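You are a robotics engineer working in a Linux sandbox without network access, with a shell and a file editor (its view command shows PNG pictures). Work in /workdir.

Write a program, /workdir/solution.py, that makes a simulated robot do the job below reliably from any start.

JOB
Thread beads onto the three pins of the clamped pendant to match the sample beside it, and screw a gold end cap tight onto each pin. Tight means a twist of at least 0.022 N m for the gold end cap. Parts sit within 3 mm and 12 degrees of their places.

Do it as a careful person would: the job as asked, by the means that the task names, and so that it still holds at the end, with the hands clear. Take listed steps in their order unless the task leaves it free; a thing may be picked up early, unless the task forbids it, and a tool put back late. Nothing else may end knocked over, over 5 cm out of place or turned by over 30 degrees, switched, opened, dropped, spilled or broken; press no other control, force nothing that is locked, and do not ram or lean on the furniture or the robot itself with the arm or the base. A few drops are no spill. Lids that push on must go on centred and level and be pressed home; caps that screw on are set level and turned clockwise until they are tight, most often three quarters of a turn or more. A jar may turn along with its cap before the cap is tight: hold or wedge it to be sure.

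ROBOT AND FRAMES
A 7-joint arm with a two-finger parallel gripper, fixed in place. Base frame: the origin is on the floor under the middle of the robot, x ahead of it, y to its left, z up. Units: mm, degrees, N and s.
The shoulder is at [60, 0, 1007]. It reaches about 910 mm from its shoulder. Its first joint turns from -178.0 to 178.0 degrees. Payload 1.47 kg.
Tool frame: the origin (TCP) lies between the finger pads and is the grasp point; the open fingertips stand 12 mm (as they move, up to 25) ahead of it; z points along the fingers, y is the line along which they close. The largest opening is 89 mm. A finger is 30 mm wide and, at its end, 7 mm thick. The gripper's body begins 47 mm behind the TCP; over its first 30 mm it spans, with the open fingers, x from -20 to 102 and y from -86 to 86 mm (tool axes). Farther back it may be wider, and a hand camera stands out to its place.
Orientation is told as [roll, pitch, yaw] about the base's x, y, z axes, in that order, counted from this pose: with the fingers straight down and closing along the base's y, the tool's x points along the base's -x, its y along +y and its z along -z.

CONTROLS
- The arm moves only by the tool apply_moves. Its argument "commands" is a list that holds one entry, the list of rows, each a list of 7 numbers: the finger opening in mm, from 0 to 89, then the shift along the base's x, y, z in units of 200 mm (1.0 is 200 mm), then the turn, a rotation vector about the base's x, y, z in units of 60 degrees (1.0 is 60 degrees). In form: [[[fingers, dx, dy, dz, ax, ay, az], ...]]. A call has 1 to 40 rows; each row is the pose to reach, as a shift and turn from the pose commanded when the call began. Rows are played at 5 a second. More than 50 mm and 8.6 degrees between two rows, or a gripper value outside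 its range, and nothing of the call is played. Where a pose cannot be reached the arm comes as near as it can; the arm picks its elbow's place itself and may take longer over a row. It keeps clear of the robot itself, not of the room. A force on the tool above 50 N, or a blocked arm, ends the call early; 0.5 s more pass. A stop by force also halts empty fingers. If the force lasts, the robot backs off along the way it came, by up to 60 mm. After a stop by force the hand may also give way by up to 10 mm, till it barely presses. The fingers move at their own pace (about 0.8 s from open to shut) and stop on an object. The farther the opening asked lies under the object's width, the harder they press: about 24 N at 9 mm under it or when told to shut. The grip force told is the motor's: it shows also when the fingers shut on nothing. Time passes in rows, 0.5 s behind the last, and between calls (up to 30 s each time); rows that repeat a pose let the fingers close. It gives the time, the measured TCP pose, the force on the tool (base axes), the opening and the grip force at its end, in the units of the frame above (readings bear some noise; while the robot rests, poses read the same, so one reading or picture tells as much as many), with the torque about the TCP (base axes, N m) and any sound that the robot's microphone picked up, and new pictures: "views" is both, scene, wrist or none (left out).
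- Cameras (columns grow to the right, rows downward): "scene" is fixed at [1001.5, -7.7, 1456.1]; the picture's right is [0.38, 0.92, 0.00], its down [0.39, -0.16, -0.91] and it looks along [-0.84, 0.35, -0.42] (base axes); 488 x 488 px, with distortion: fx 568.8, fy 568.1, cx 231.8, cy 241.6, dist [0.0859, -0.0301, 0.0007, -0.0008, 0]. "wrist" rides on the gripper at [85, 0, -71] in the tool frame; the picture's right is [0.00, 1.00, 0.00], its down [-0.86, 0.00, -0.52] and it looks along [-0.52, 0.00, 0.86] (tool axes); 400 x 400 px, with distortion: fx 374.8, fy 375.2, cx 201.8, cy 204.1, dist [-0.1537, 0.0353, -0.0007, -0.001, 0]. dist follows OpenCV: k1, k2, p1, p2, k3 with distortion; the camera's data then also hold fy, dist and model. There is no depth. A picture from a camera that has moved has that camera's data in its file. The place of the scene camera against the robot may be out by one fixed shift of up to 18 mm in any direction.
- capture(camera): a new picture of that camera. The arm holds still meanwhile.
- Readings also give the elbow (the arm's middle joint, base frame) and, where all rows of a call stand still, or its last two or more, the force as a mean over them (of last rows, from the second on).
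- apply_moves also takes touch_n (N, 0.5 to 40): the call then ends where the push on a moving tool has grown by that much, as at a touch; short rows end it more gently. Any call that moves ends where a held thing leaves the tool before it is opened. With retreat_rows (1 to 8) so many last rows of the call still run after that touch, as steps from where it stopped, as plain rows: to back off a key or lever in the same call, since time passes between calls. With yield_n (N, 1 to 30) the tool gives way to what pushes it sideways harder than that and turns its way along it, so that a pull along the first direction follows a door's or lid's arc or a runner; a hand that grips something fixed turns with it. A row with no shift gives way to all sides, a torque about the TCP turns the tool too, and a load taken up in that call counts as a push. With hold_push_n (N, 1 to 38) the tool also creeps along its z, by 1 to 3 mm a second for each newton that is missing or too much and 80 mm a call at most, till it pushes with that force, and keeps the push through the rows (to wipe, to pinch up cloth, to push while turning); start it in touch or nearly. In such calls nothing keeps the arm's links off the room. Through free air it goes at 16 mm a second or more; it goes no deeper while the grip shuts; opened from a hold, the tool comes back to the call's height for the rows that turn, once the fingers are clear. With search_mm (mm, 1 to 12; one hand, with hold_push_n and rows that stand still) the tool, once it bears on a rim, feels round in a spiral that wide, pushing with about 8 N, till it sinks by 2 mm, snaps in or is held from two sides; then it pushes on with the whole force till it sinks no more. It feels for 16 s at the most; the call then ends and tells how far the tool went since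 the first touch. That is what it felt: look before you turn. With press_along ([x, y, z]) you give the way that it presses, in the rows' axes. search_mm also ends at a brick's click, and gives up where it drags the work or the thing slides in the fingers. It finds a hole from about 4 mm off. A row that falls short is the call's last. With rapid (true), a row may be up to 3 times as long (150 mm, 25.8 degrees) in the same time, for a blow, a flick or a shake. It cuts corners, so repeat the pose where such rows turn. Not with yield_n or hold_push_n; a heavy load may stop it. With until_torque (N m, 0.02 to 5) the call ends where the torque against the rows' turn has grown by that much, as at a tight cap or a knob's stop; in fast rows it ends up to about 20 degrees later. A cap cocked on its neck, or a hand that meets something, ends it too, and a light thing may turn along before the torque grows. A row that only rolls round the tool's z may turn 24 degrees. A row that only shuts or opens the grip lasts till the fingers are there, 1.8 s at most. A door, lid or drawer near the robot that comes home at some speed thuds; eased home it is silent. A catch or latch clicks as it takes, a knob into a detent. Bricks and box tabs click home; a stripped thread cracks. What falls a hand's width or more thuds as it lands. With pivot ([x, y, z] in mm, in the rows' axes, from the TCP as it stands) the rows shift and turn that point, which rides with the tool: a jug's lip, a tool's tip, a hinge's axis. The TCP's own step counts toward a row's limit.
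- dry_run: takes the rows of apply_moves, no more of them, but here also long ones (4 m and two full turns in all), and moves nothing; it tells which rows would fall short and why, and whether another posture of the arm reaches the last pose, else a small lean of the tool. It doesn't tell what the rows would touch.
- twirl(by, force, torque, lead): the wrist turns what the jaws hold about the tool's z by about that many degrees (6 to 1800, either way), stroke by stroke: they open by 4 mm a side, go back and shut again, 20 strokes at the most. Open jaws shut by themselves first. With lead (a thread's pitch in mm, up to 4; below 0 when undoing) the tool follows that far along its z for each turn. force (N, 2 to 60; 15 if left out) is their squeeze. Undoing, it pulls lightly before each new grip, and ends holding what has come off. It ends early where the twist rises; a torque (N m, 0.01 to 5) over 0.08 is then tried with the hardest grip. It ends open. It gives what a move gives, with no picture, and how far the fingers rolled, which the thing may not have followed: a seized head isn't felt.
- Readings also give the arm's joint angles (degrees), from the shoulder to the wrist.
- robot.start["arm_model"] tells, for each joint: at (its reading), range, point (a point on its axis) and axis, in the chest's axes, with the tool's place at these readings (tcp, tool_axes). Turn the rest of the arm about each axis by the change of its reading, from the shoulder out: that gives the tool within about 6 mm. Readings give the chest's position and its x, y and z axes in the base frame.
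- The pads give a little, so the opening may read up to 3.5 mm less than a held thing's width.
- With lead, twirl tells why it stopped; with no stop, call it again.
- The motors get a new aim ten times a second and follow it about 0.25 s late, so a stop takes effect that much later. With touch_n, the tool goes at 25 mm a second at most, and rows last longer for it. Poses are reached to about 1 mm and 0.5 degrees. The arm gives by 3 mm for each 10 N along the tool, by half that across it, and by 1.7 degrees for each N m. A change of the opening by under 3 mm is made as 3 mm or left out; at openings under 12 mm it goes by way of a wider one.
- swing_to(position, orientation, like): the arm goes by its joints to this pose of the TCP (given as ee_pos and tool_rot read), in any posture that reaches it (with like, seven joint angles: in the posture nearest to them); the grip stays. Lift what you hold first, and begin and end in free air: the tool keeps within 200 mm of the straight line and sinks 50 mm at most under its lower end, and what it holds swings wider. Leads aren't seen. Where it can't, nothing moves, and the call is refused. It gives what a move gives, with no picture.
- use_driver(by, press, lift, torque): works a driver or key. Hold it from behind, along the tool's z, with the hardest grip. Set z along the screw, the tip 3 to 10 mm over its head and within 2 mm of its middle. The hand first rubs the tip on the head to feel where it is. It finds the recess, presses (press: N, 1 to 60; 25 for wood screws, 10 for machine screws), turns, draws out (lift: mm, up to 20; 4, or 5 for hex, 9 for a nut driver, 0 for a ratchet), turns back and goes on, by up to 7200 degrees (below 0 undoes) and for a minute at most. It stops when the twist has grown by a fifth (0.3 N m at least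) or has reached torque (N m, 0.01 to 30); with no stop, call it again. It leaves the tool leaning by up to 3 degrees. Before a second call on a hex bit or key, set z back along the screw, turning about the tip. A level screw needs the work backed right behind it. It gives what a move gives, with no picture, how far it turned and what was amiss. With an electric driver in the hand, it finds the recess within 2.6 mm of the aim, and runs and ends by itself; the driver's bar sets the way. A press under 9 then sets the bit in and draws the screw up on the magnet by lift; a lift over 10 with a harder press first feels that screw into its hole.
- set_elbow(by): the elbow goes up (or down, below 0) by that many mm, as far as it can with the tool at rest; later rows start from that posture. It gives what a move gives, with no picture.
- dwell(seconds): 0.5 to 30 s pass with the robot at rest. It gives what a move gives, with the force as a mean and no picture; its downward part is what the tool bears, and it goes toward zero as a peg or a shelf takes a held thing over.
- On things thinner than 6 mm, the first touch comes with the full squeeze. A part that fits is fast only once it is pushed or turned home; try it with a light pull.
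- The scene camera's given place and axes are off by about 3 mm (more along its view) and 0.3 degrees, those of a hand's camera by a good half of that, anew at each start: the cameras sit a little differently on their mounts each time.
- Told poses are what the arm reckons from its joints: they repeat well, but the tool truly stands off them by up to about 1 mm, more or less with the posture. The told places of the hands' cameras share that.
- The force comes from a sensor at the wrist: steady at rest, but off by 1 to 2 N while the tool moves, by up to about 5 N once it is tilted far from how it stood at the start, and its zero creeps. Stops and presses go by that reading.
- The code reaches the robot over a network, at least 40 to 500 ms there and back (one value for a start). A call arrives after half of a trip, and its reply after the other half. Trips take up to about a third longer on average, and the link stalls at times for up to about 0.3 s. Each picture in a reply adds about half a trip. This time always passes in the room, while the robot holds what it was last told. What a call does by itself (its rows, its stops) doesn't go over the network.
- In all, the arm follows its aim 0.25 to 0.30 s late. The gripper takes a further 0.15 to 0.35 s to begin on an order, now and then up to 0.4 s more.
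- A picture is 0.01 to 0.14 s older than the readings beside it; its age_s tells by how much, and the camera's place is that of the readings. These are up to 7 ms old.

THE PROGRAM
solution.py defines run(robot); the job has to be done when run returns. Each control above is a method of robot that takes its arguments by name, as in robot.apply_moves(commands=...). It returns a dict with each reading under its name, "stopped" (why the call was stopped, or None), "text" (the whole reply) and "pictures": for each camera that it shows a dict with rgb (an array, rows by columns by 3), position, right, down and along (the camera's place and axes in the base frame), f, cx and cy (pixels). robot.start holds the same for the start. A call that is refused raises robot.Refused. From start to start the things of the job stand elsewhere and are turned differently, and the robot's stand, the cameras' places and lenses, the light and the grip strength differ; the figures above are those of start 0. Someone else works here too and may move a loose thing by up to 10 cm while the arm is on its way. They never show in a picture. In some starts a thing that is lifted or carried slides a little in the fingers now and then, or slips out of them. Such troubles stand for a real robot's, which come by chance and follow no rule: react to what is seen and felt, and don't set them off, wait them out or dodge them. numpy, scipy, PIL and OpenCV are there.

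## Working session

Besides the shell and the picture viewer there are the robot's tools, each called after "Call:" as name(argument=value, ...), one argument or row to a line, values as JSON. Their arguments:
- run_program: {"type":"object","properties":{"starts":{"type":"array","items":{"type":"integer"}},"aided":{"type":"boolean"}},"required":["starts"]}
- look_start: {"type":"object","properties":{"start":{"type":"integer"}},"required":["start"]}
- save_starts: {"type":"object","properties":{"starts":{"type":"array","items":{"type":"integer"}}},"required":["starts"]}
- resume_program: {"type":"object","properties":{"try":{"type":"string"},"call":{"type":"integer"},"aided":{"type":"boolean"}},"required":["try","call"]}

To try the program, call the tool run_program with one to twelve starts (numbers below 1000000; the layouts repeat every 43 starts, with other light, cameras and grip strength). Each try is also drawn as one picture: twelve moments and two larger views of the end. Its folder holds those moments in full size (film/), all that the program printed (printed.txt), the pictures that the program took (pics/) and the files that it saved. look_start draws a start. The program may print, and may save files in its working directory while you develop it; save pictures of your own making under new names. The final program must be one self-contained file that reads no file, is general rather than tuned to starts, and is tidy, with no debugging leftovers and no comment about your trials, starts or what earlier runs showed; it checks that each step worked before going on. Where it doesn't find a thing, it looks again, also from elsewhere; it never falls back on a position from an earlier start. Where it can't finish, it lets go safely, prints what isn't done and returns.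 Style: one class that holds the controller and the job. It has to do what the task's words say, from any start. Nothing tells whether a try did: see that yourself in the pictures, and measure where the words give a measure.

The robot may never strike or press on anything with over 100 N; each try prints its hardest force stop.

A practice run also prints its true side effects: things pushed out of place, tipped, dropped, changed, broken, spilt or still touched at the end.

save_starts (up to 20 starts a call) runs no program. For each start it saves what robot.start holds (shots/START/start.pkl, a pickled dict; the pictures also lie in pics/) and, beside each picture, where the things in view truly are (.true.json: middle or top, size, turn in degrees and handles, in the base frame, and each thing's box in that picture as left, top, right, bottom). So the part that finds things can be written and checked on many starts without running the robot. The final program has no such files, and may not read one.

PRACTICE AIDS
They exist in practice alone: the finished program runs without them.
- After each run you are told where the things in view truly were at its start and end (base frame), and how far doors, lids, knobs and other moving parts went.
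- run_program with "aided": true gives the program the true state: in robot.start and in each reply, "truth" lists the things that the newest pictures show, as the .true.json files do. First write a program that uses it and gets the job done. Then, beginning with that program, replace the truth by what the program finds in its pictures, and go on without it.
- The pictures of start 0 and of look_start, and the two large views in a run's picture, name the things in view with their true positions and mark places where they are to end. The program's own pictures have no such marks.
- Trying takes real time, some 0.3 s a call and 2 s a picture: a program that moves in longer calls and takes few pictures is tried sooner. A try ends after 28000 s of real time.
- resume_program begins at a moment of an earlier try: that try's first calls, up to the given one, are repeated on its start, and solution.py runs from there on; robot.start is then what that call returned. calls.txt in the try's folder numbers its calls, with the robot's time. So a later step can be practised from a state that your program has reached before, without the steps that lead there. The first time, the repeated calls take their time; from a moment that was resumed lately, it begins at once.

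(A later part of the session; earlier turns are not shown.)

Call:
run_program(
  starts=[2,3,4,6,8,11,12,21,23,26,39,40],
  aided=true,
)

```text
start 2: the program crashed; ended at 2 s after 2 calls; force stops 0; side effects: none; picture: runs/013_start2/film.png
truly, at the start (base frame, mm): pink barrel bead middle [333.0, 415.0, 947.0], turned -179.0 degrees; teal cube bead middle [89.0, 361.0, 951.0], turned 126.0 degrees; white round bead middle [369.0, 350.0, 947.0], turned -92.0 degrees; silver ribbed bead middle [-14.0, 509.0, 944.0], turned -78.0 degrees; purple hexagonal bead middle [476.0, 225.0, 946.0], turned -105.0 degrees; pink round bead middle [207.0, 391.0, 947.0], turned -134.0 degrees; blue barrel bead middle [296.0, 138.0, 947.0], turned 108.0 degrees; white cube bead middle [56.0, 516.0, 946.0], turned -34.0 degrees; pink barrel bead middle [232.0, 450.0, 947.0], turned 180.0 degrees; teal cube bead middle [208.0, 247.0, 946.0], turned -155.0 degrees; white round bead middle [10.0, 551.0, 947.0], turned -78.0 degrees; gold end cap middle [107.0, 420.0, 952.0], turned 63.0 degrees; gold end cap middle [504.0, 259.0, 947.0], turned -4.0 degrees; gold end cap middle [344.0, 218.0, 952.0], turned 28.0 degrees; teal barrel bead middle [130.0, 355.0, 952.0], turned -20.0 degrees; flocked bead board middle [124.0, 425.0, 942.0], turned -40.0 degrees
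truly, at the end (base frame, mm): pink barrel bead middle [333.0, 415.0, 947.0], turned -179.0 degrees; teal cube bead middle [89.0, 361.0, 951.0], turned 126.0 degrees; white round bead middle [369.0, 350.0, 947.0], turned -92.0 degrees; silver ribbed bead middle [-14.0, 509.0, 944.0], turned -78.0 degrees; purple hexagonal bead middle [476.0, 225.0, 946.0], turned -105.0 degrees; pink round bead middle [207.0, 391.0, 947.0], turned -134.0 degrees; blue barrel bead middle [296.0, 138.0, 947.0], turned 108.0 degrees; white cube bead middle [56.0, 516.0, 946.0], turned -34.0 degrees; pink barrel bead middle [232.0, 450.0, 947.0], turned 180.0 degrees; teal cube bead middle [208.0, 247.0, 946.0], turned -155.0 degrees; white round bead middle [10.0, 551.0, 947.0], turned -78.0 degrees; gold end cap middle [107.0, 420.0, 952.0], turned 63.0 degrees; gold end cap middle [504.0, 259.0, 947.0], turned -4.0 degrees; gold end cap middle [344.0, 218.0, 952.0], turned 28.0 degrees; purple round bead middle [341.0, 306.0, 952.0], turned -25.0 degrees; teal barrel bead middle [130.0, 355.0, 952.0], turned -20.0 degrees
0  | (0.0, [37.2, 389.7, 1239.2], [0.0, 0.0, 0.1], [0.0, 0.0, 0.0], [0.0, 0.0, 0.0], 88.9, 0.0, None)
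1 swing | clock: 2.3; ee_pos: [261.9, 360.9, 1245.6]; tool_rot: [0.0, 31.1, -119.2]; contact_force: [-0.7, -0.1, 0.0]; wrist_torque: [0.01, -0.09, -0.05]; gripper_width: 88.9; gripper_force: 0.0; joint angles: [44.7, -31.4, 10.1, 111.3, 9.0, 68.8, -6.9]; elbow: [-23.8, -70.2, 1283.9]; 
     [] None
Traceback (most recent call last):
  File "solution.py", line 48, in run
    b.take(robot.capture(camera='wrist'))
    ~~~~~~^^^^^^^^^^^^^^^^^^^^^^^^^^^^^^^
  File "solution.py", line 14, in take
    s.d=d; s.p=np.array(d['ee_pos'],float); s.R=rpy2R(d['tool_rot'])
                        ~^^^^^^^^^^
KeyError: 'ee_pos'

start 3: the program crashed; ended at 3 s after 2 calls; force stops 0; side effects: none; picture: runs/013_start3/film.png
truly, at the start (base frame, mm): pink barrel bead middle [394.0, 323.0, 952.0], turned -46.0 degrees; teal cube bead middle [136.0, 430.0, 949.0], turned -32.0 degrees; white round bead middle [548.0, 339.0, 947.0], turned -152.0 degrees; silver ribbed bead middle [119.0, 514.0, 949.0], turned 68.0 degrees; purple hexagonal bead middle [461.0, 165.0, 946.0], turned -10.0 degrees; pink round bead middle [351.0, 464.0, 947.0], turned 99.0 degrees; blue barrel bead middle [379.0, 271.0, 952.0], turned -52.0 degrees; white cube bead middle [229.0, 536.0, 951.0], turned -156.0 degrees; pink barrel bead middle [239.0, 488.0, 952.0], turned -103.0 degrees; teal cube bead middle [318.0, 286.0, 948.0], turned 35.0 degrees; white round bead middle [359.0, 528.0, 947.0], turned 65.0 degrees; gold end cap middle [204.0, 508.0, 952.0], turned -88.0 degrees; gold end cap middle [559.0, 218.0, 947.0], turned 108.0 degrees; gold end cap middle [414.0, 277.0, 952.0], turned -66.0 degrees; teal barrel bead middle [199.0, 425.0, 952.0], turned -13.0 degrees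; flocked bead board middle [185.0, 494.0, 942.0], turned -33.0 degrees
truly, at the end (base frame, mm): pink barrel bead middle [394.0, 323.0, 952.0], turned -46.0 degrees; teal cube bead middle [136.0, 430.0, 949.0], turned -32.0 degrees; white round bead middle [548.0, 339.0, 947.0], turned -152.0 degrees; silver ribbed bead middle [119.0, 514.0, 949.0], turned 68.0 degrees; purple hexagonal bead middle [461.0, 165.0, 946.0], turned -10.0 degrees; pink round bead middle [351.0, 464.0, 947.0], turned 99.0 degrees; blue barrel bead middle [379.0, 271.0, 952.0], turned -52.0 degrees; white cube bead middle [229.0, 536.0, 951.0], turned -156.0 degrees; pink barrel bead middle [239.0, 488.0, 952.0], turned -103.0 degrees; teal cube bead middle [318.0, 286.0, 948.0], turned 35.0 degrees; white round bead middle [359.0, 528.0, 947.0], turned 65.0 degrees; gold end cap middle [204.0, 508.0, 952.0], turned -88.0 degrees; gold end cap middle [559.0, 218.0, 947.0], turned 108.0 degrees; gold end cap middle [414.0, 277.0, 952.0], turned -66.0 degrees; purple round bead middle [440.0, 343.0, 952.0], turned -46.0 degrees; flocked bead board middle [414.0, 277.0, 942.0], turned -66.0 degrees
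0  | (0.0, [32.1, 390.1, 1238.2], [0.0, -0.2, 0.1], [0.0, 0.0, 0.0], [0.0, 0.0, 0.0], 88.8, 0.0, None)
1 swing | clock: 2.4; ee_pos: [315.9, 325.3, 1245.7]; tool_rot: [-0.1, 30.7, -128.3]; contact_force: [-0.2, -0.6, 0.1]; wrist_torque: [0.07, -0.02, 0.02]; gripper_width: 88.8; gripper_force: 0.0; joint angles: [32.5, -31.3, 12.1, 110.6, 10.6, 69.6, -8.1]; elbow: [-37.2, -48.9, 1284.2]; 
     [] None
Traceback (most recent call last):
  File "solution.py", line 48, in run
    b.take(robot.capture(camera='wrist'))
    ~~~~~~^^^^^^^^^^^^^^^^^^^^^^^^^^^^^^^
  File "solution.py", line 14, in take
    s.d=d; s.p=np.array(d['ee_pos'],float); s.R=rpy2R(d['tool_rot'])
                        ~^^^^^^^^^^
KeyError: 'ee_pos'

start 4: the program crashed; ended at 4 s after 2 calls; force stops 0; side effects: none; picture: runs/013_start4/film.png
truly, at the start (base frame, mm): pink barrel bead middle [601.0, -136.0, 952.0], turned -62.0 degrees; teal cube bead middle [455.0, 118.0, 946.0], turned -80.0 degrees; white round bead middle [676.0, -164.0, 952.0], turned 56.0 degrees; silver ribbed bead middle [582.0, 120.0, 949.0], turned 120.0 degrees; purple hexagonal bead middle [461.0, -289.0, 946.0], turned 25.0 degrees; pink round bead middle [679.0, -52.0, 947.0], turned -49.0 degrees; blue barrel bead middle [471.0, -156.0, 947.0], turned -105.0 degrees; white cube bead middle [607.0, 85.0, 951.0], turned -70.0 degrees; pink barrel bead middle [580.0, 39.0, 952.0], turned -44.0 degrees; teal cube bead middle [552.0, -143.0, 951.0], turned -62.0 degrees; white round bead middle [630.0, 221.0, 947.0], turned 101.0 degrees; gold end cap middle [545.0, 78.0, 952.0], turned -22.0 degrees; gold end cap middle [654.0, -383.0, 947.0], turned 5.0 degrees; gold end cap middle [592.0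, -173.0, 952.0], turned 135.0 degrees; sample pendant stand middle [583.0, -386.0, 1014.0], turned -88.0 degrees; pink cube bead middle [565.0, -242.0, 951.0], turned -62.0 degrees
truly, at the end (base frame, mm): pink barrel bead middle [601.0, -136.0, 952.0], turned -62.0 degrees; teal cube bead middle [455.0, 118.0, 946.0], turned -80.0 degrees; white round bead middle [676.0, -164.0, 952.0], turned 56.0 degrees; silver ribbed bead middle [582.0, 120.0, 949.0], turned 120.0 degrees; purple hexagonal bead middle [461.0, -289.0, 946.0], turned 25.0 degrees; pink round bead middle [679.0, -52.0, 947.0], turned -49.0 degrees; blue barrel bead middle [471.0, -156.0, 947.0], turned -105.0 degrees; white cube bead middle [607.0, 85.0, 951.0], turned -70.0 degrees; pink barrel bead middle [580.0, 39.0, 952.0], turned -44.0 degrees; teal cube bead middle [552.0, -143.0, 951.0], turned -62.0 degrees; white round bead middle [630.0, 221.0, 947.0], turned 101.0 degrees; gold end cap middle [545.0, 78.0, 952.0], turned -22.0 degrees; gold end cap middle [654.0, -383.0, 947.0], turned 5.0 degrees; gold end cap middle [592.0, -173.0, 952.0], turned 135.0 degrees; teal barrel bead middle [507.0, 35.0, 952.0], turned -70.0 degrees; purple round bead middle [651.0, -129.0, 952.0], turned -62.0 degrees
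0  | (0.0, [246.0, -333.8, 1239.4], [0.0, 0.0, 0.0], [0.0, 0.0, 0.0], [0.0, 0.0, 0.0], 88.9, 0.1, None)
1 swing | clock: 3.3; ee_pos: [467.1, -72.1, 1244.9]; tool_rot: [-0.1, 30.9, 170.0]; contact_force: [-0.1, -0.7, -0.9]; wrist_torque: [0.09, -0.09, 0.06]; gripper_width: 88.9; gripper_force: 0.1; joint angles: [-29.7, -31.6, 12.3, 111.1, 11.1, 69.3, -8.6]; elbow: [-29.9, 63.9, 1282.9]; 
     [] None
Traceback (most recent call last):
  File "solution.py", line 48, in run
    b.take(robot.capture(camera='wrist'))
    ~~~~~~^^^^^^^^^^^^^^^^^^^^^^^^^^^^^^^
  File "solution.py", line 14, in take
    s.d=d; s.p=np.array(d['ee_pos'],float); s.R=rpy2R(d['tool_rot'])
                        ~^^^^^^^^^^
KeyError: 'ee_pos'

start 6: the program crashed; ended at 2 s after 2 calls; force stops 0; side effects: none; picture: runs/013_start6/film.png
truly, at the start (base frame, mm): pink barrel bead middle [387.0, 464.0, 947.0], turned -54.0 degrees; teal cube bead middle [140.0, 488.0, 951.0], turned 174.0 degrees; white round bead middle [482.0, 328.0, 952.0], turned -100.0 degrees; silver ribbed bead middle [120.0, 535.0, 949.0], turned 167.0 degrees; purple hexagonal bead middle [447.0, 270.0, 951.0], turned -25.0 degrees; pink round bead middle [340.0, 566.0, 947.0], turned -42.0 degrees; blue barrel bead middle [342.0, 240.0, 947.0], turned -49.0 degrees; white cube bead middle [348.0, 517.0, 946.0], turned -22.0 degrees; pink barrel bead middle [359.0, 415.0, 947.0], turned -16.0 degrees; teal cube bead middle [220.0, 365.0, 946.0], turned -154.0 degrees; white round bead middle [226.0, 653.0, 947.0], turned 135.0 degrees; gold end cap middle [155.0, 526.0, 952.0], turned -39.0 degrees; gold end cap middle [554.0, 298.0, 947.0], turned 50.0 degrees; gold end cap middle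 [398.0, 336.0, 952.0], turned -99.0 degrees; teal barrel bead middle [163.0, 456.0, 952.0], turned -19.0 degrees; flocked bead board middle [155.0, 526.0, 942.0], turned -39.0 degrees
truly, at the end (base frame, mm): pink barrel bead middle [387.0, 464.0, 947.0], turned -54.0 degrees; teal cube bead middle [140.0, 488.0, 951.0], turned 174.0 degrees; white round bead middle [482.0, 328.0, 952.0], turned -100.0 degrees; silver ribbed bead middle [120.0, 535.0, 949.0], turned 167.0 degrees; purple hexagonal bead middle [447.0, 270.0, 951.0], turned -25.0 degrees; pink round bead middle [340.0, 566.0, 947.0], turned -42.0 degrees; blue barrel bead middle [342.0, 240.0, 947.0], turned -49.0 degrees; white cube bead middle [348.0, 517.0, 946.0], turned -22.0 degrees; pink barrel bead middle [359.0, 415.0, 947.0], turned -16.0 degrees; teal cube bead middle [220.0, 365.0, 946.0], turned -154.0 degrees; white round bead middle [226.0, 653.0, 947.0], turned 135.0 degrees; gold end cap middle [155.0, 526.0, 952.0], turned -39.0 degrees; gold end cap middle [554.0, 298.0, 947.0], turned 50.0 degrees; gold end cap middle [398.0, 336.0, 952.0], turned -99.0 degrees; pink cube bead middle [412.0, 235.0, 951.0], turned -25.0 degrees; purple round bead middle [412.0, 376.0, 952.0], turned -25.0 degrees
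0  | (0.0, [24.0, 391.1, 1239.1], [0.0, 0.0, 0.0], [0.0, 0.0, 0.0], [0.0, 0.0, 0.0], 89.0, 0.0, None)
1 swing | clock: 2.3; ee_pos: [341.4, 302.8, 1245.9]; tool_rot: [-0.3, 31.0, -132.9]; contact_force: [-0.3, -0.2, 0.0]; wrist_torque: [0.01, -0.03, -0.01]; gripper_width: 89.0; gripper_force: 0.0; joint angles: [32.2, -31.2, 9.3, 111.1, 8.5, 69.0, -6.5]; elbow: [-36.0, -50.1, 1284.0]; 
     [] None
Traceback (most recent call last):
  File "solution.py", line 48, in run
    b.take(robot.capture(camera='wrist'))
    ~~~~~~^^^^^^^^^^^^^^^^^^^^^^^^^^^^^^^
  File "solution.py", line 14, in take
    s.d=d; s.p=np.array(d['ee_pos'],float); s.R=rpy2R(d['tool_rot'])
                        ~^^^^^^^^^^
KeyError: 'ee_pos'

start 8: the program crashed; ended at 3 s after 2 calls; force stops 0; side effects: none; picture: runs/013_start8/film.png
truly, at the start (base frame, mm): pink barrel bead middle [241.0, 315.0, 947.0], turned 81.0 degrees; teal cube bead middle [127.0, 436.0, 951.0], turned -120.0 degrees; white round bead middle [470.0, 305.0, 947.0], turned 91.0 degrees; silver ribbed bead middle [170.0, 609.0, 944.0], turned 138.0 degrees; purple hexagonal bead middle [474.0, 165.0, 951.0], turned -64.0 degrees; pink round bead middle [332.0, 440.0, 947.0], turned -6.0 degrees; blue barrel bead middle [350.0, 176.0, 952.0], turned -92.0 degrees; white cube bead middle [242.0, 476.0, 951.0], turned 20.0 degrees; pink barrel bead middle [343.0, 390.0, 947.0], turned 35.0 degrees; teal cube bead middle [316.0, 204.0, 951.0], turned -25.0 degrees; white round bead middle [302.0, 494.0, 947.0], turned -62.0 degrees; gold end cap middle [153.0, 477.0, 952.0], turned 118.0 degrees; gold end cap middle [397.0, 337.0, 947.0], turned 17.0 degrees; gold end cap middle [425.0,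 201.0, 952.0], turned -76.0 degrees; teal barrel bead middle [192.0, 383.0, 952.0], turned -25.0 degrees; flocked bead board middle [192.0, 454.0, 942.0], turned -45.0 degrees
truly, at the end (base frame, mm): pink barrel bead middle [241.0, 315.0, 947.0], turned 81.0 degrees; teal cube bead middle [127.0, 436.0, 951.0], turned -120.0 degrees; white round bead middle [470.0, 305.0, 947.0], turned 91.0 degrees; silver ribbed bead middle [170.0, 609.0, 944.0], turned 138.0 degrees; purple hexagonal bead middle [474.0, 165.0, 951.0], turned -64.0 degrees; pink round bead middle [332.0, 440.0, 947.0], turned -6.0 degrees; blue barrel bead middle [350.0, 176.0, 952.0], turned -92.0 degrees; white cube bead middle [242.0, 476.0, 951.0], turned 20.0 degrees; pink barrel bead middle [343.0, 390.0, 947.0], turned 35.0 degrees; teal cube bead middle [316.0, 204.0, 951.0], turned -25.0 degrees; white round bead middle [302.0, 494.0, 947.0], turned -62.0 degrees; gold end cap middle [153.0, 477.0, 952.0], turned 118.0 degrees; gold end cap middle [397.0, 337.0, 947.0], turned 17.0 degrees; gold end cap middle [425.0, 201.0, 952.0], turned -76.0 degrees; purple round bead middle [414.0, 268.0, 952.0], turned -28.0 degrees; flocked bead board middle [410.0, 197.0, 942.0], turned -48.0 degrees
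0  | (0.0, [79.4, 353.1, 1239.1], [0.1, 0.2, 0.2], [0.0, 0.0, 0.0], [0.0, 0.0, 0.0], 88.9, 0.0, None)
1 swing | clock: 2.5; ee_pos: [358.4, 286.8, 1245.2]; tool_rot: [-0.2, 30.9, -136.4]; contact_force: [-0.1, 0.0, 1.5]; wrist_torque: [-0.08, 0.08, 0.0]; gripper_width: 88.9; gripper_force: 0.0; joint angles: [31.7, -30.9, 7.7, 111.2, 6.8, 68.7, -5.0]; elbow: [-34.1, -49.9, 1285.1]; 
     [] None
Traceback (most recent call last):
  File "solution.py", line 48, in run
    b.take(robot.capture(camera='wrist'))
    ~~~~~~^^^^^^^^^^^^^^^^^^^^^^^^^^^^^^^
  File "solution.py", line 14, in take
    s.d=d; s.p=np.array(d['ee_pos'],float); s.R=rpy2R(d['tool_rot'])
                        ~^^^^^^^^^^
KeyError: 'ee_pos'

start 11: the program crashed; ended at 3 s after 2 calls; force stops 0; side effects: none; picture: runs/013_start11/film.png
truly, at the start (base frame, mm): pink barrel bead middle [169.0, 297.0, 947.0], turned 97.0 degrees; teal cube bead middle [29.0, 415.0, 951.0], turned 100.0 degrees; white round bead middle [475.0, 295.0, 947.0], turned 175.0 degrees; silver ribbed bead middle [126.0, 576.0, 944.0], turned -119.0 degrees; purple hexagonal bead middle [397.0, 195.0, 951.0], turned -18.0 degrees; pink round bead middle [286.0, 418.0, 947.0], turned 179.0 degrees; blue barrel bead middle [245.0, 215.0, 947.0], turned 37.0 degrees; white cube bead middle [117.0, 478.0, 951.0], turned -54.0 degrees; pink barrel bead middle [180.0, 347.0, 946.0], turned -124.0 degrees; teal cube bead middle [219.0, 282.0, 946.0], turned 64.0 degrees; white round bead middle [-31.0, 487.0, 947.0], turned 111.0 degrees; gold end cap middle [129.0, 418.0, 952.0], turned -41.0 degrees; gold end cap middle [428.0, 234.0, 952.0], turned -38.0 degrees; gold end cap middle [358.0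, 226.0, 952.0], turned -38.0 degrees; teal barrel bead middle [133.0, 347.0, 952.0], turned -21.0 degrees; flocked bead board middle [129.0, 418.0, 942.0], turned -41.0 degrees
truly, at the end (base frame, mm): pink barrel bead middle [169.0, 297.0, 947.0], turned 97.0 degrees; teal cube bead middle [29.0, 415.0, 951.0], turned 100.0 degrees; white round bead middle [475.0, 295.0, 947.0], turned 175.0 degrees; silver ribbed bead middle [126.0, 576.0, 944.0], turned -119.0 degrees; purple hexagonal bead middle [397.0, 195.0, 951.0], turned -18.0 degrees; pink round bead middle [286.0, 418.0, 947.0], turned 179.0 degrees; blue barrel bead middle [245.0, 215.0, 947.0], turned 37.0 degrees; white cube bead middle [117.0, 478.0, 951.0], turned -54.0 degrees; pink barrel bead middle [180.0, 347.0, 946.0], turned -124.0 degrees; teal cube bead middle [219.0, 282.0, 946.0], turned 64.0 degrees; white round bead middle [-31.0, 487.0, 947.0], turned 111.0 degrees; gold end cap middle [129.0, 418.0, 952.0], turned -41.0 degrees; gold end cap middle [428.0, 234.0, 952.0], turned -38.0 degrees; gold end cap middle [358.0, 226.0, 952.0], turned -38.0 degrees; teal barrel bead middle [133.0, 347.0, 952.0], turned -21.0 degrees; flocked bead board middle [129.0, 418.0, 942.0], turned -41.0 degrees
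0  | (0.0, [89.9, 308.0, 1312.7], [0.1, 0.0, 0.0], [0.0, 0.0, 0.0], [0.0, 0.0, 0.0], 88.8, 0.1, None)
1 swing | clock: 2.6; ee_pos: [214.5, 383.9, 1245.0]; tool_rot: [0.0, 31.2, -111.8]; contact_force: [0.0, -0.8, -0.2]; wrist_torque: [0.09, 0.02, 0.05]; gripper_width: 88.8; gripper_force: 0.0; joint angles: [51.2, -31.6, 10.6, 111.4, 9.5, 68.7, -7.5]; elbow: [-16.0, -79.0, 1283.9]; 
     [] None
Traceback (most recent call last):
  File "solution.py", line 48, in run
    b.take(robot.capture(camera='wrist'))
    ~~~~~~^^^^^^^^^^^^^^^^^^^^^^^^^^^^^^^
  File "solution.py", line 14, in take
    s.d=d; s.p=np.array(d['ee_pos'],float); s.R=rpy2R(d['tool_rot'])
                        ~^^^^^^^^^^
KeyError: 'ee_pos'

start 12: the program crashed; ended at 3 s after 2 calls; force stops 0; side effects: none; picture: runs/013_start12/film.png
truly, at the start (base frame, mm): pink barrel bead middle [473.0, -417.0, 947.0], turned -53.0 degrees; teal cube bead middle [503.0, -178.0, 951.0], turned -128.0 degrees; white round bead middle [353.0, -539.0, 952.0], turned 92.0 degrees; silver ribbed bead middle [584.0, -170.0, 949.0], turned 7.0 degrees; purple hexagonal bead middle [277.0, -494.0, 951.0], turned 36.0 degrees; pink round bead middle [568.0, -393.0, 947.0], turned -156.0 degrees; blue barrel bead middle [270.0, -447.0, 952.0], turned -115.0 degrees; white cube bead middle [655.0, -298.0, 946.0], turned -98.0 degrees; pink barrel bead middle [462.0, -329.0, 947.0], turned 44.0 degrees; teal cube bead middle [377.0, -292.0, 946.0], turned 105.0 degrees; white round bead middle [594.0, -344.0, 947.0], turned 178.0 degrees; gold end cap middle [530.0, -220.0, 952.0], turned -148.0 degrees; gold end cap middle [404.0, -534.0, 947.0], turned 126.0 degrees; gold end cap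 middle [324.0, -474.0, 952.0], turned -47.0 degrees; pink cube bead middle [235.0, -482.0, 951.0], turned -115.0 degrees; sample pendant stand middle [149.0, -551.0, 1014.0], turned -160.0 degrees
truly, at the end (base frame, mm): pink barrel bead middle [473.0, -417.0, 947.0], turned -53.0 degrees; teal cube bead middle [503.0, -178.0, 951.0], turned -128.0 degrees; white round bead middle [353.0, -539.0, 952.0], turned 92.0 degrees; silver ribbed bead middle [584.0, -170.0, 949.0], turned 7.0 degrees; purple hexagonal bead middle [277.0, -494.0, 951.0], turned 36.0 degrees; pink round bead middle [568.0, -393.0, 947.0], turned -156.0 degrees; blue barrel bead middle [270.0, -447.0, 952.0], turned -115.0 degrees; white cube bead middle [655.0, -298.0, 946.0], turned -98.0 degrees; pink barrel bead middle [462.0, -329.0, 947.0], turned 44.0 degrees; teal cube bead middle [377.0, -292.0, 946.0], turned 105.0 degrees; white round bead middle [594.0, -344.0, 947.0], turned 178.0 degrees; gold end cap middle [530.0, -220.0, 952.0], turned -148.0 degrees; gold end cap middle [404.0, -534.0, 947.0], turned 126.0 degrees; gold end cap middle [324.0, -474.0, 952.0], turned -47.0 degrees; teal barrel bead middle [461.0, -205.0, 952.0], turned -128.0 degrees; purple round bead middle [376.0, -482.0, 952.0], turned -115.0 degrees
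0  | (0.0, [137.5, -366.8, 1239.3], [0.0, 0.0, 0.0], [0.0, 0.0, 0.0], [0.0, 0.0, 0.0], 88.8, 0.0, None)
1 swing | clock: 3.0; ee_pos: [328.1, -314.6, 1245.6]; tool_rot: [-0.1, 30.7, 130.4]; contact_force: [-0.5, 0.4, -0.1]; wrist_torque: [-0.04, -0.08, 0.01]; gripper_width: 88.8; gripper_force: 0.1; joint angles: [-69.4, -31.5, 12.4, 110.7, 11.0, 69.7, -8.5]; elbow: [32.0, 105.9, 1284.0]; 
     [] None
Traceback (most recent call last):
  File "solution.py", line 48, in run
    b.take(robot.capture(camera='wrist'))
    ~~~~~~^^^^^^^^^^^^^^^^^^^^^^^^^^^^^^^
  File "solution.py", line 14, in take
    s.d=d; s.p=np.array(d['ee_pos'],float); s.R=rpy2R(d['tool_rot'])
                        ~^^^^^^^^^^
KeyError: 'ee_pos'

start 21: the program crashed; ended at 3 s after 2 calls; force stops 0; side effects: none; picture: runs/013_start21/film.png
truly, at the start (base frame, mm): pink barrel bead middle [357.0, 425.0, 952.0], turned -35.0 degrees; teal cube bead middle [129.0, 564.0, 951.0], turned -31.0 degrees; white round bead middle [400.0, 518.0, 947.0], turned 161.0 degrees; silver ribbed bead middle [128.0, 637.0, 949.0], turned 105.0 degrees; purple hexagonal bead middle [519.0, 327.0, 946.0], turned 76.0 degrees; pink round bead middle [361.0, 556.0, 947.0], turned 93.0 degrees; blue barrel bead middle [345.0, 356.0, 952.0], turned -35.0 degrees; white cube bead middle [303.0, 552.0, 946.0], turned -128.0 degrees; pink barrel bead middle [273.0, 529.0, 947.0], turned -60.0 degrees; teal cube bead middle [279.0, 421.0, 947.0], turned -159.0 degrees; white round bead middle [220.0, 710.0, 947.0], turned 4.0 degrees; gold end cap middle [168.0, 595.0, 952.0], turned -51.0 degrees; gold end cap middle [493.0, 377.0, 946.0], turned -45.0 degrees; gold end cap middle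 [391.0, 409.0, 952.0], turned -69.0 degrees; teal barrel bead middle [161.0, 525.0, 952.0], turned -31.0 degrees; flocked bead board middle [168.0, 595.0, 942.0], turned -51.0 degrees
truly, at the end (base frame, mm): pink barrel bead middle [357.0, 425.0, 952.0], turned -35.0 degrees; teal cube bead middle [129.0, 564.0, 951.0], turned -31.0 degrees; white round bead middle [400.0, 518.0, 947.0], turned 161.0 degrees; silver ribbed bead middle [128.0, 637.0, 949.0], turned 105.0 degrees; purple hexagonal bead middle [519.0, 327.0, 946.0], turned 76.0 degrees; pink round bead middle [361.0, 556.0, 947.0], turned 93.0 degrees; blue barrel bead middle [345.0, 356.0, 952.0], turned -35.0 degrees; white cube bead middle [303.0, 552.0, 946.0], turned -128.0 degrees; pink barrel bead middle [273.0, 529.0, 947.0], turned -60.0 degrees; teal cube bead middle [279.0, 421.0, 947.0], turned -159.0 degrees; white round bead middle [220.0, 710.0, 947.0], turned 4.0 degrees; gold end cap middle [168.0, 595.0, 952.0], turned -51.0 degrees; gold end cap middle [493.0, 377.0, 946.0], turned -45.0 degrees; gold end cap middle [391.0, 409.0, 952.0], turned -69.0 degrees; pink cube bead middle [374.0, 315.0, 951.0], turned -35.0 degrees; flocked bead board middle [386.0, 385.0, 942.0], turned -55.0 degrees
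0  | (0.0, [3.1, 391.4, 1238.9], [-0.1, 0.1, 0.1], [0.0, 0.0, 0.0], [0.0, 0.0, 0.0], 88.7, 0.0, None)
1 swing | clock: 2.3; ee_pos: [257.0, 364.0, 1245.9]; tool_rot: [-0.2, 31.2, -118.7]; contact_force: [-0.2, 0.5, 0.2]; wrist_torque: [-0.07, -0.03, 0.0]; gripper_width: 88.7; gripper_force: 0.0; joint angles: [45.4, -31.4, 10.2, 111.2, 9.0, 68.8, -6.7]; elbow: [-23.1, -71.0, 1283.9]; 
     [] None
Traceback (most recent call last):
  File "solution.py", line 48, in run
    b.take(robot.capture(camera='wrist'))
    ~~~~~~^^^^^^^^^^^^^^^^^^^^^^^^^^^^^^^
  File "solution.py", line 14, in take
    s.d=d; s.p=np.array(d['ee_pos'],float); s.R=rpy2R(d['tool_rot'])
                        ~^^^^^^^^^^
KeyError: 'ee_pos'

start 23: the program crashed; ended at 2 s after 2 calls; force stops 0; side effects: none; picture: runs/013_start23/film.png
truly, at the start (base frame, mm): pink barrel bead middle [341.0, 235.0, 952.0], turned -25.0 degrees; teal cube bead middle [64.0, 369.0, 951.0], turned -120.0 degrees; white round bead middle [505.0, 233.0, 947.0], turned -121.0 degrees; silver ribbed bead middle [74.0, 412.0, 949.0], turned -176.0 degrees; purple hexagonal bead middle [427.0, 137.0, 949.0], turned -103.0 degrees; pink round bead middle [250.0, 262.0, 947.0], turned 29.0 degrees; blue barrel bead middle [283.0, 153.0, 947.0], turned 113.0 degrees; white cube bead middle [232.0, 507.0, 946.0], turned -127.0 degrees; pink barrel bead middle [150.0, 377.0, 952.0], turned -40.0 degrees; teal cube bead middle [305.0, 200.0, 951.0], turned -25.0 degrees; white round bead middle [204.0, 563.0, 947.0], turned -78.0 degrees; gold end cap middle [124.0, 399.0, 952.0], turned -47.0 degrees; gold end cap middle [544.0, 197.0, 947.0], turned 47.0 degrees; gold end cap middle [376.0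, 200.0, 952.0], turned -45.0 degrees; teal barrel bead middle [121.0, 328.0, 952.0], turned -27.0 degrees; flocked bead board middle [124.0, 399.0, 942.0], turned -47.0 degrees
truly, at the end (base frame, mm): pink barrel bead middle [341.0, 235.0, 952.0], turned -25.0 degrees; teal cube bead middle [64.0, 369.0, 951.0], turned -120.0 degrees; white round bead middle [505.0, 233.0, 947.0], turned -121.0 degrees; silver ribbed bead middle [74.0, 412.0, 949.0], turned -176.0 degrees; purple hexagonal bead middle [427.0, 137.0, 949.0], turned -103.0 degrees; pink round bead middle [250.0, 262.0, 947.0], turned 29.0 degrees; blue barrel bead middle [283.0, 153.0, 947.0], turned 113.0 degrees; white cube bead middle [232.0, 507.0, 946.0], turned -127.0 degrees; pink barrel bead middle [150.0, 377.0, 952.0], turned -40.0 degrees; teal cube bead middle [305.0, 200.0, 951.0], turned -25.0 degrees; white round bead middle [204.0, 563.0, 947.0], turned -78.0 degrees; gold end cap middle [124.0, 399.0, 952.0], turned -47.0 degrees; gold end cap middle [544.0, 197.0, 947.0], turned 47.0 degrees; gold end cap middle [376.0, 200.0, 952.0], turned -45.0 degrees; purple round bead middle [376.0, 270.0, 952.0], turned -25.0 degrees; bench scale tare button middle [476.0, 350.0, 959.0], slid to -0.0 (shut 0.0, open 2.0)
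truly, parts that move: bench scale tare button slides from 0 (shut) to 2 (open) mm: -0 at the start, -0 to -0 on the way, -0 at the end
0  | (0.0, [59.4, 387.0, 1239.2], [0.1, 0.0, 0.1], [0.0, 0.0, 0.0], [0.0, 0.0, 0.0], 88.8, 0.0, None)
1 swing | clock: 2.4; ee_pos: [310.8, 328.4, 1245.1]; tool_rot: [0.2, 30.9, -127.3]; contact_force: [0.4, -0.2, 0.3]; wrist_torque: [0.04, 0.1, 0.09]; gripper_width: 88.8; gripper_force: 0.1; joint angles: [33.2, -31.7, 12.2, 111.1, 10.7, 69.3, -8.4]; elbow: [-38.1, -51.1, 1283.0]; 
     [] None
Traceback (most recent call last):
  File "solution.py", line 48, in run
    b.take(robot.capture(camera='wrist'))
    ~~~~~~^^^^^^^^^^^^^^^^^^^^^^^^^^^^^^^
  File "solution.py", line 14, in take
    s.d=d; s.p=np.array(d['ee_pos'],float); s.R=rpy2R(d['tool_rot'])
                        ~^^^^^^^^^^
KeyError: 'ee_pos'

start 26: the program crashed; ended at 2 s after 2 calls; force stops 0; side effects: none; picture: runs/013_start26/film.png
truly, at the start (base frame, mm): pink barrel bead middle [290.0, 541.0, 947.0], turned 137.0 degrees; teal cube bead middle [26.0, 554.0, 946.0], turned 124.0 degrees; white round bead middle [376.0, 385.0, 952.0], turned 140.0 degrees; silver ribbed bead middle [49.0, 737.0, 944.0], turned 44.0 degrees; purple hexagonal bead middle [367.0, 332.0, 951.0], turned 177.0 degrees; pink round bead middle [331.0, 552.0, 947.0], turned 64.0 degrees; blue barrel bead middle [221.0, 425.0, 947.0], turned -60.0 degrees; white cube bead middle [254.0, 588.0, 946.0], turned 25.0 degrees; pink barrel bead middle [136.0, 473.0, 947.0], turned 156.0 degrees; teal cube bead middle [174.0, 410.0, 946.0], turned -18.0 degrees; white round bead middle [4.0, 695.0, 947.0], turned 13.0 degrees; gold end cap middle [119.0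, 606.0, 952.0], turned -48.0 degrees; gold end cap middle [414.0, 388.0, 952.0], turned -57.0 degrees; gold end cap middle [341.0, 376.0, 952.0], turned -45.0 degrees; teal barrel bead middle [116.0, 535.0, 952.0], turned -28.0 degrees; flocked bead board middle [119.0, 606.0, 942.0], turned -48.0 degrees
truly, at the end (base frame, mm): pink barrel bead middle [290.0, 541.0, 947.0], turned 137.0 degrees; teal cube bead middle [26.0, 554.0, 946.0], turned 124.0 degrees; white round bead middle [376.0, 385.0, 952.0], turned 140.0 degrees; silver ribbed bead middle [49.0, 737.0, 944.0], turned 44.0 degrees; purple hexagonal bead middle [367.0, 332.0, 951.0], turned 177.0 degrees; pink round bead middle [331.0, 552.0, 947.0], turned 64.0 degrees; blue barrel bead middle [221.0, 425.0, 947.0], turned -60.0 degrees; white cube bead middle [254.0, 588.0, 946.0], turned 25.0 degrees; pink barrel bead middle [136.0, 473.0, 947.0], turned 156.0 degrees; teal cube bead middle [174.0, 410.0, 946.0], turned -18.0 degrees; white round bead middle [4.0, 695.0, 947.0], turned 13.0 degrees; gold end cap middle [119.0, 606.0, 952.0], turned -48.0 degrees; gold end cap middle [414.0, 388.0, 952.0], turned -57.0 degrees; gold end cap middle [341.0, 376.0, 952.0], turned -45.0 degrees; teal barrel bead middle [116.0, 535.0, 952.0], turned -28.0 degrees; purple round bead middle [341.0, 447.0, 952.0], turned -25.0 degrees
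0  | (0.0, [-109.7, 374.5, 1235.1], [-0.6, -0.3, -0.1], [0.0, 0.0, 0.0], [0.0, 0.0, 0.0], 88.8, 0.0, None)
1 swing | clock: 2.0; ee_pos: [144.3, 405.3, 1245.3]; tool_rot: [0.1, 30.8, -101.6]; contact_force: [0.5, 0.0, 0.1]; wrist_torque: [0.01, 0.06, 0.02]; gripper_width: 88.8; gripper_force: 0.0; joint angles: [68.3, -30.7, 6.3, 111.0, 5.4, 68.7, -4.2]; elbow: [16.0, -94.8, 1286.3]; 
     [] None
Traceback (most recent call last):
  File "solution.py", line 48, in run
    b.take(robot.capture(camera='wrist'))
    ~~~~~~^^^^^^^^^^^^^^^^^^^^^^^^^^^^^^^
  File "solution.py", line 14, in take
    s.d=d; s.p=np.array(d['ee_pos'],float); s.R=rpy2R(d['tool_rot'])
                        ~^^^^^^^^^^
KeyError: 'ee_pos'

start 39: the program crashed; ended at 4 s after 2 calls; force stops 0; side effects: none; picture: runs/013_start39/film.png
truly, at the start (base frame, mm): teal cube bead middle [-6.0, 501.0, 946.0], turned 125.0 degrees; white round bead middle [315.0, 481.0, 947.0], turned -66.0 degrees; silver ribbed bead middle [41.0, 626.0, 949.0], turned -153.0 degrees; purple hexagonal bead middle [344.0, 316.0, 951.0], turned 41.0 degrees; pink round bead middle [202.0, 630.0, 947.0], turned -27.0 degrees; blue barrel bead middle [257.0, 331.0, 952.0], turned 54.0 degrees; white cube bead middle [125.0, 653.0, 951.0], turned 6.0 degrees; pink barrel bead middle [86.0, 425.0, 947.0], turned 112.0 degrees; teal cube bead middle [181.0, 329.0, 947.0], turned 134.0 degrees; white round bead middle [91.0, 715.0, 947.0], turned -76.0 degrees; gold end cap middle [99.0, 593.0, 952.0], turned -34.0 degrees; gold end cap middle [447.0, 372.0, 947.0], turned -73.0 degrees; gold end cap middle [294.0, 341.0, 952.0], turned -45.0 degrees; pink cube bead middle [294.0, 270.0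, 951.0], turned -25.0 degrees; sample pendant stand middle [467.0, 253.0, 1014.0], turned -14.0 degrees; flocked bead board middle [294.0, 341.0, 942.0], turned -45.0 degrees
truly, at the end (base frame, mm): pink barrel bead middle [258.0, 376.0, 952.0], turned -25.0 degrees; teal cube bead middle [-6.0, 501.0, 946.0], turned 125.0 degrees; white round bead middle [315.0, 481.0, 947.0], turned -66.0 degrees; silver ribbed bead middle [41.0, 626.0, 949.0], turned -153.0 degrees; purple hexagonal bead middle [344.0, 316.0, 951.0], turned 41.0 degrees; pink round bead middle [202.0, 630.0, 947.0], turned -27.0 degrees; blue barrel bead middle [257.0, 331.0, 952.0], turned 54.0 degrees; white cube bead middle [125.0, 653.0, 951.0], turned 6.0 degrees; pink barrel bead middle [86.0, 425.0, 947.0], turned 112.0 degrees; teal cube bead middle [181.0, 329.0, 947.0], turned 134.0 degrees; white round bead middle [91.0, 715.0, 947.0], turned -76.0 degrees; gold end cap middle [99.0, 593.0, 952.0], turned -34.0 degrees; gold end cap middle [447.0, 372.0, 947.0], turned -73.0 degrees; gold end cap middle [294.0, 341.0, 952.0], turned -45.0 degrees; purple round bead middle [294.0, 411.0, 952.0], turned -25.0 degrees; flocked bead board middle [294.0, 341.0, 942.0], turned -45.0 degrees
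0  | (0.0, [305.0, 98.9, 1275.2], [0.0, 0.0, -0.1], [0.0, 0.0, 0.0], [0.0, 0.0, 0.0], 88.7, 0.0, None)
1 swing | clock: 3.4; ee_pos: [202.9, 388.5, 1245.1]; tool_rot: [-0.2, 31.0, -110.1]; contact_force: [0.3, 0.1, -0.1]; wrist_torque: [0.0, 0.05, 0.02]; gripper_width: 88.7; gripper_force: 0.1; joint angles: [49.5, -31.7, 12.6, 111.1, 11.6, 69.3, -9.1]; elbow: [-19.9, -76.8, 1283.1]; 
     [] None
Traceback (most recent call last):
  File "solution.py", line 48, in run
    b.take(robot.capture(camera='wrist'))
    ~~~~~~^^^^^^^^^^^^^^^^^^^^^^^^^^^^^^^
  File "solution.py", line 14, in take
    s.d=d; s.p=np.array(d['ee_pos'],float); s.R=rpy2R(d['tool_rot'])
                        ~^^^^^^^^^^
KeyError: 'ee_pos'

start 40: the program crashed; ended at 4 s after 2 calls; force stops 0; side effects: none; picture: runs/013_start40/film.png
truly, at the start (base frame, mm): pink barrel bead middle [489.0, 148.0, 947.0], turned 66.0 degrees; teal cube bead middle [341.0, 248.0, 951.0], turned -69.0 degrees; white round bead middle [485.0, -97.0, 952.0], turned 131.0 degrees; silver ribbed bead middle [371.0, 395.0, 944.0], turned 57.0 degrees; purple hexagonal bead middle [419.0, -193.0, 946.0], turned 160.0 degrees; pink round bead middle [442.0, 199.0, 952.0], turned -69.0 degrees; blue barrel bead middle [311.0, 8.0, 947.0], turned 7.0 degrees; white cube bead middle [478.0, 236.0, 947.0], turned 69.0 degrees; pink barrel bead middle [392.0, 198.0, 952.0], turned -69.0 degrees; teal cube bead middle [360.0, -53.0, 951.0], turned -66.0 degrees; white round bead middle [472.0, 378.0, 947.0], turned 105.0 degrees; gold end cap middle [391.0, 248.0, 952.0], turned -89.0 degrees; gold end cap middle [518.0, -105.0, 947.0], turned 170.0 degrees; gold end cap middle [407.0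, -107.0, 951.0], turned 92.0 degrees; pink cube bead middle [363.0, -140.0, 951.0], turned -72.0 degrees; flocked bead board middle [414.0, -91.0, 942.0], turned -89.0 degrees
truly, at the end (base frame, mm): pink barrel bead middle [489.0, 148.0, 947.0], turned 66.0 degrees; teal cube bead middle [341.0, 248.0, 951.0], turned -69.0 degrees; white round bead middle [485.0, -97.0, 952.0], turned 131.0 degrees; silver ribbed bead middle [371.0, 395.0, 944.0], turned 57.0 degrees; purple hexagonal bead middle [419.0, -193.0, 946.0], turned 160.0 degrees; pink round bead middle [442.0, 199.0, 952.0], turned -69.0 degrees; blue barrel bead middle [311.0, 8.0, 947.0], turned 7.0 degrees; white cube bead middle [478.0, 236.0, 947.0], turned 69.0 degrees; pink barrel bead middle [392.0, 198.0, 952.0], turned -69.0 degrees; teal cube bead middle [360.0, -53.0, 951.0], turned -66.0 degrees; white round bead middle [472.0, 378.0, 947.0], turned 105.0 degrees; gold end cap middle [391.0, 248.0, 952.0], turned -89.0 degrees; gold end cap middle [518.0, -105.0, 947.0], turned 170.0 degrees; gold end cap middle [407.0, -107.0, 951.0], turned 92.0 degrees; teal barrel bead middle [342.0, 198.0, 952.0], turned -69.0 degrees; flocked bead board middle [391.0, 248.0, 942.0], turned -89.0 degrees
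0  | (0.0, [314.6, -58.7, 1280.8], [0.1, 0.0, -0.1], [0.0, 0.0, 0.0], [0.0, 0.0, 0.0], 88.8, 0.0, None)
1 swing | clock: 3.4; ee_pos: [458.0, 113.1, 1245.3]; tool_rot: [0.1, 31.0, -164.2]; contact_force: [0.2, -0.3, 0.3]; wrist_torque: [0.05, 0.03, 0.04]; gripper_width: 88.8; gripper_force: 0.2; joint angles: [-3.2, -31.6, 12.0, 111.1, 10.5, 69.2, -8.1]; elbow: [-49.0, 17.1, 1283.0]; 
     [] None
Traceback (most recent call last):
  File "solution.py", line 48, in run
    b.take(robot.capture(camera='wrist'))
    ~~~~~~^^^^^^^^^^^^^^^^^^^^^^^^^^^^^^^
  File "solution.py", line 14, in take
    s.d=d; s.p=np.array(d['ee_pos'],float); s.R=rpy2R(d['tool_rot'])
                        ~^^^^^^^^^^
KeyError: 'ee_pos'
```

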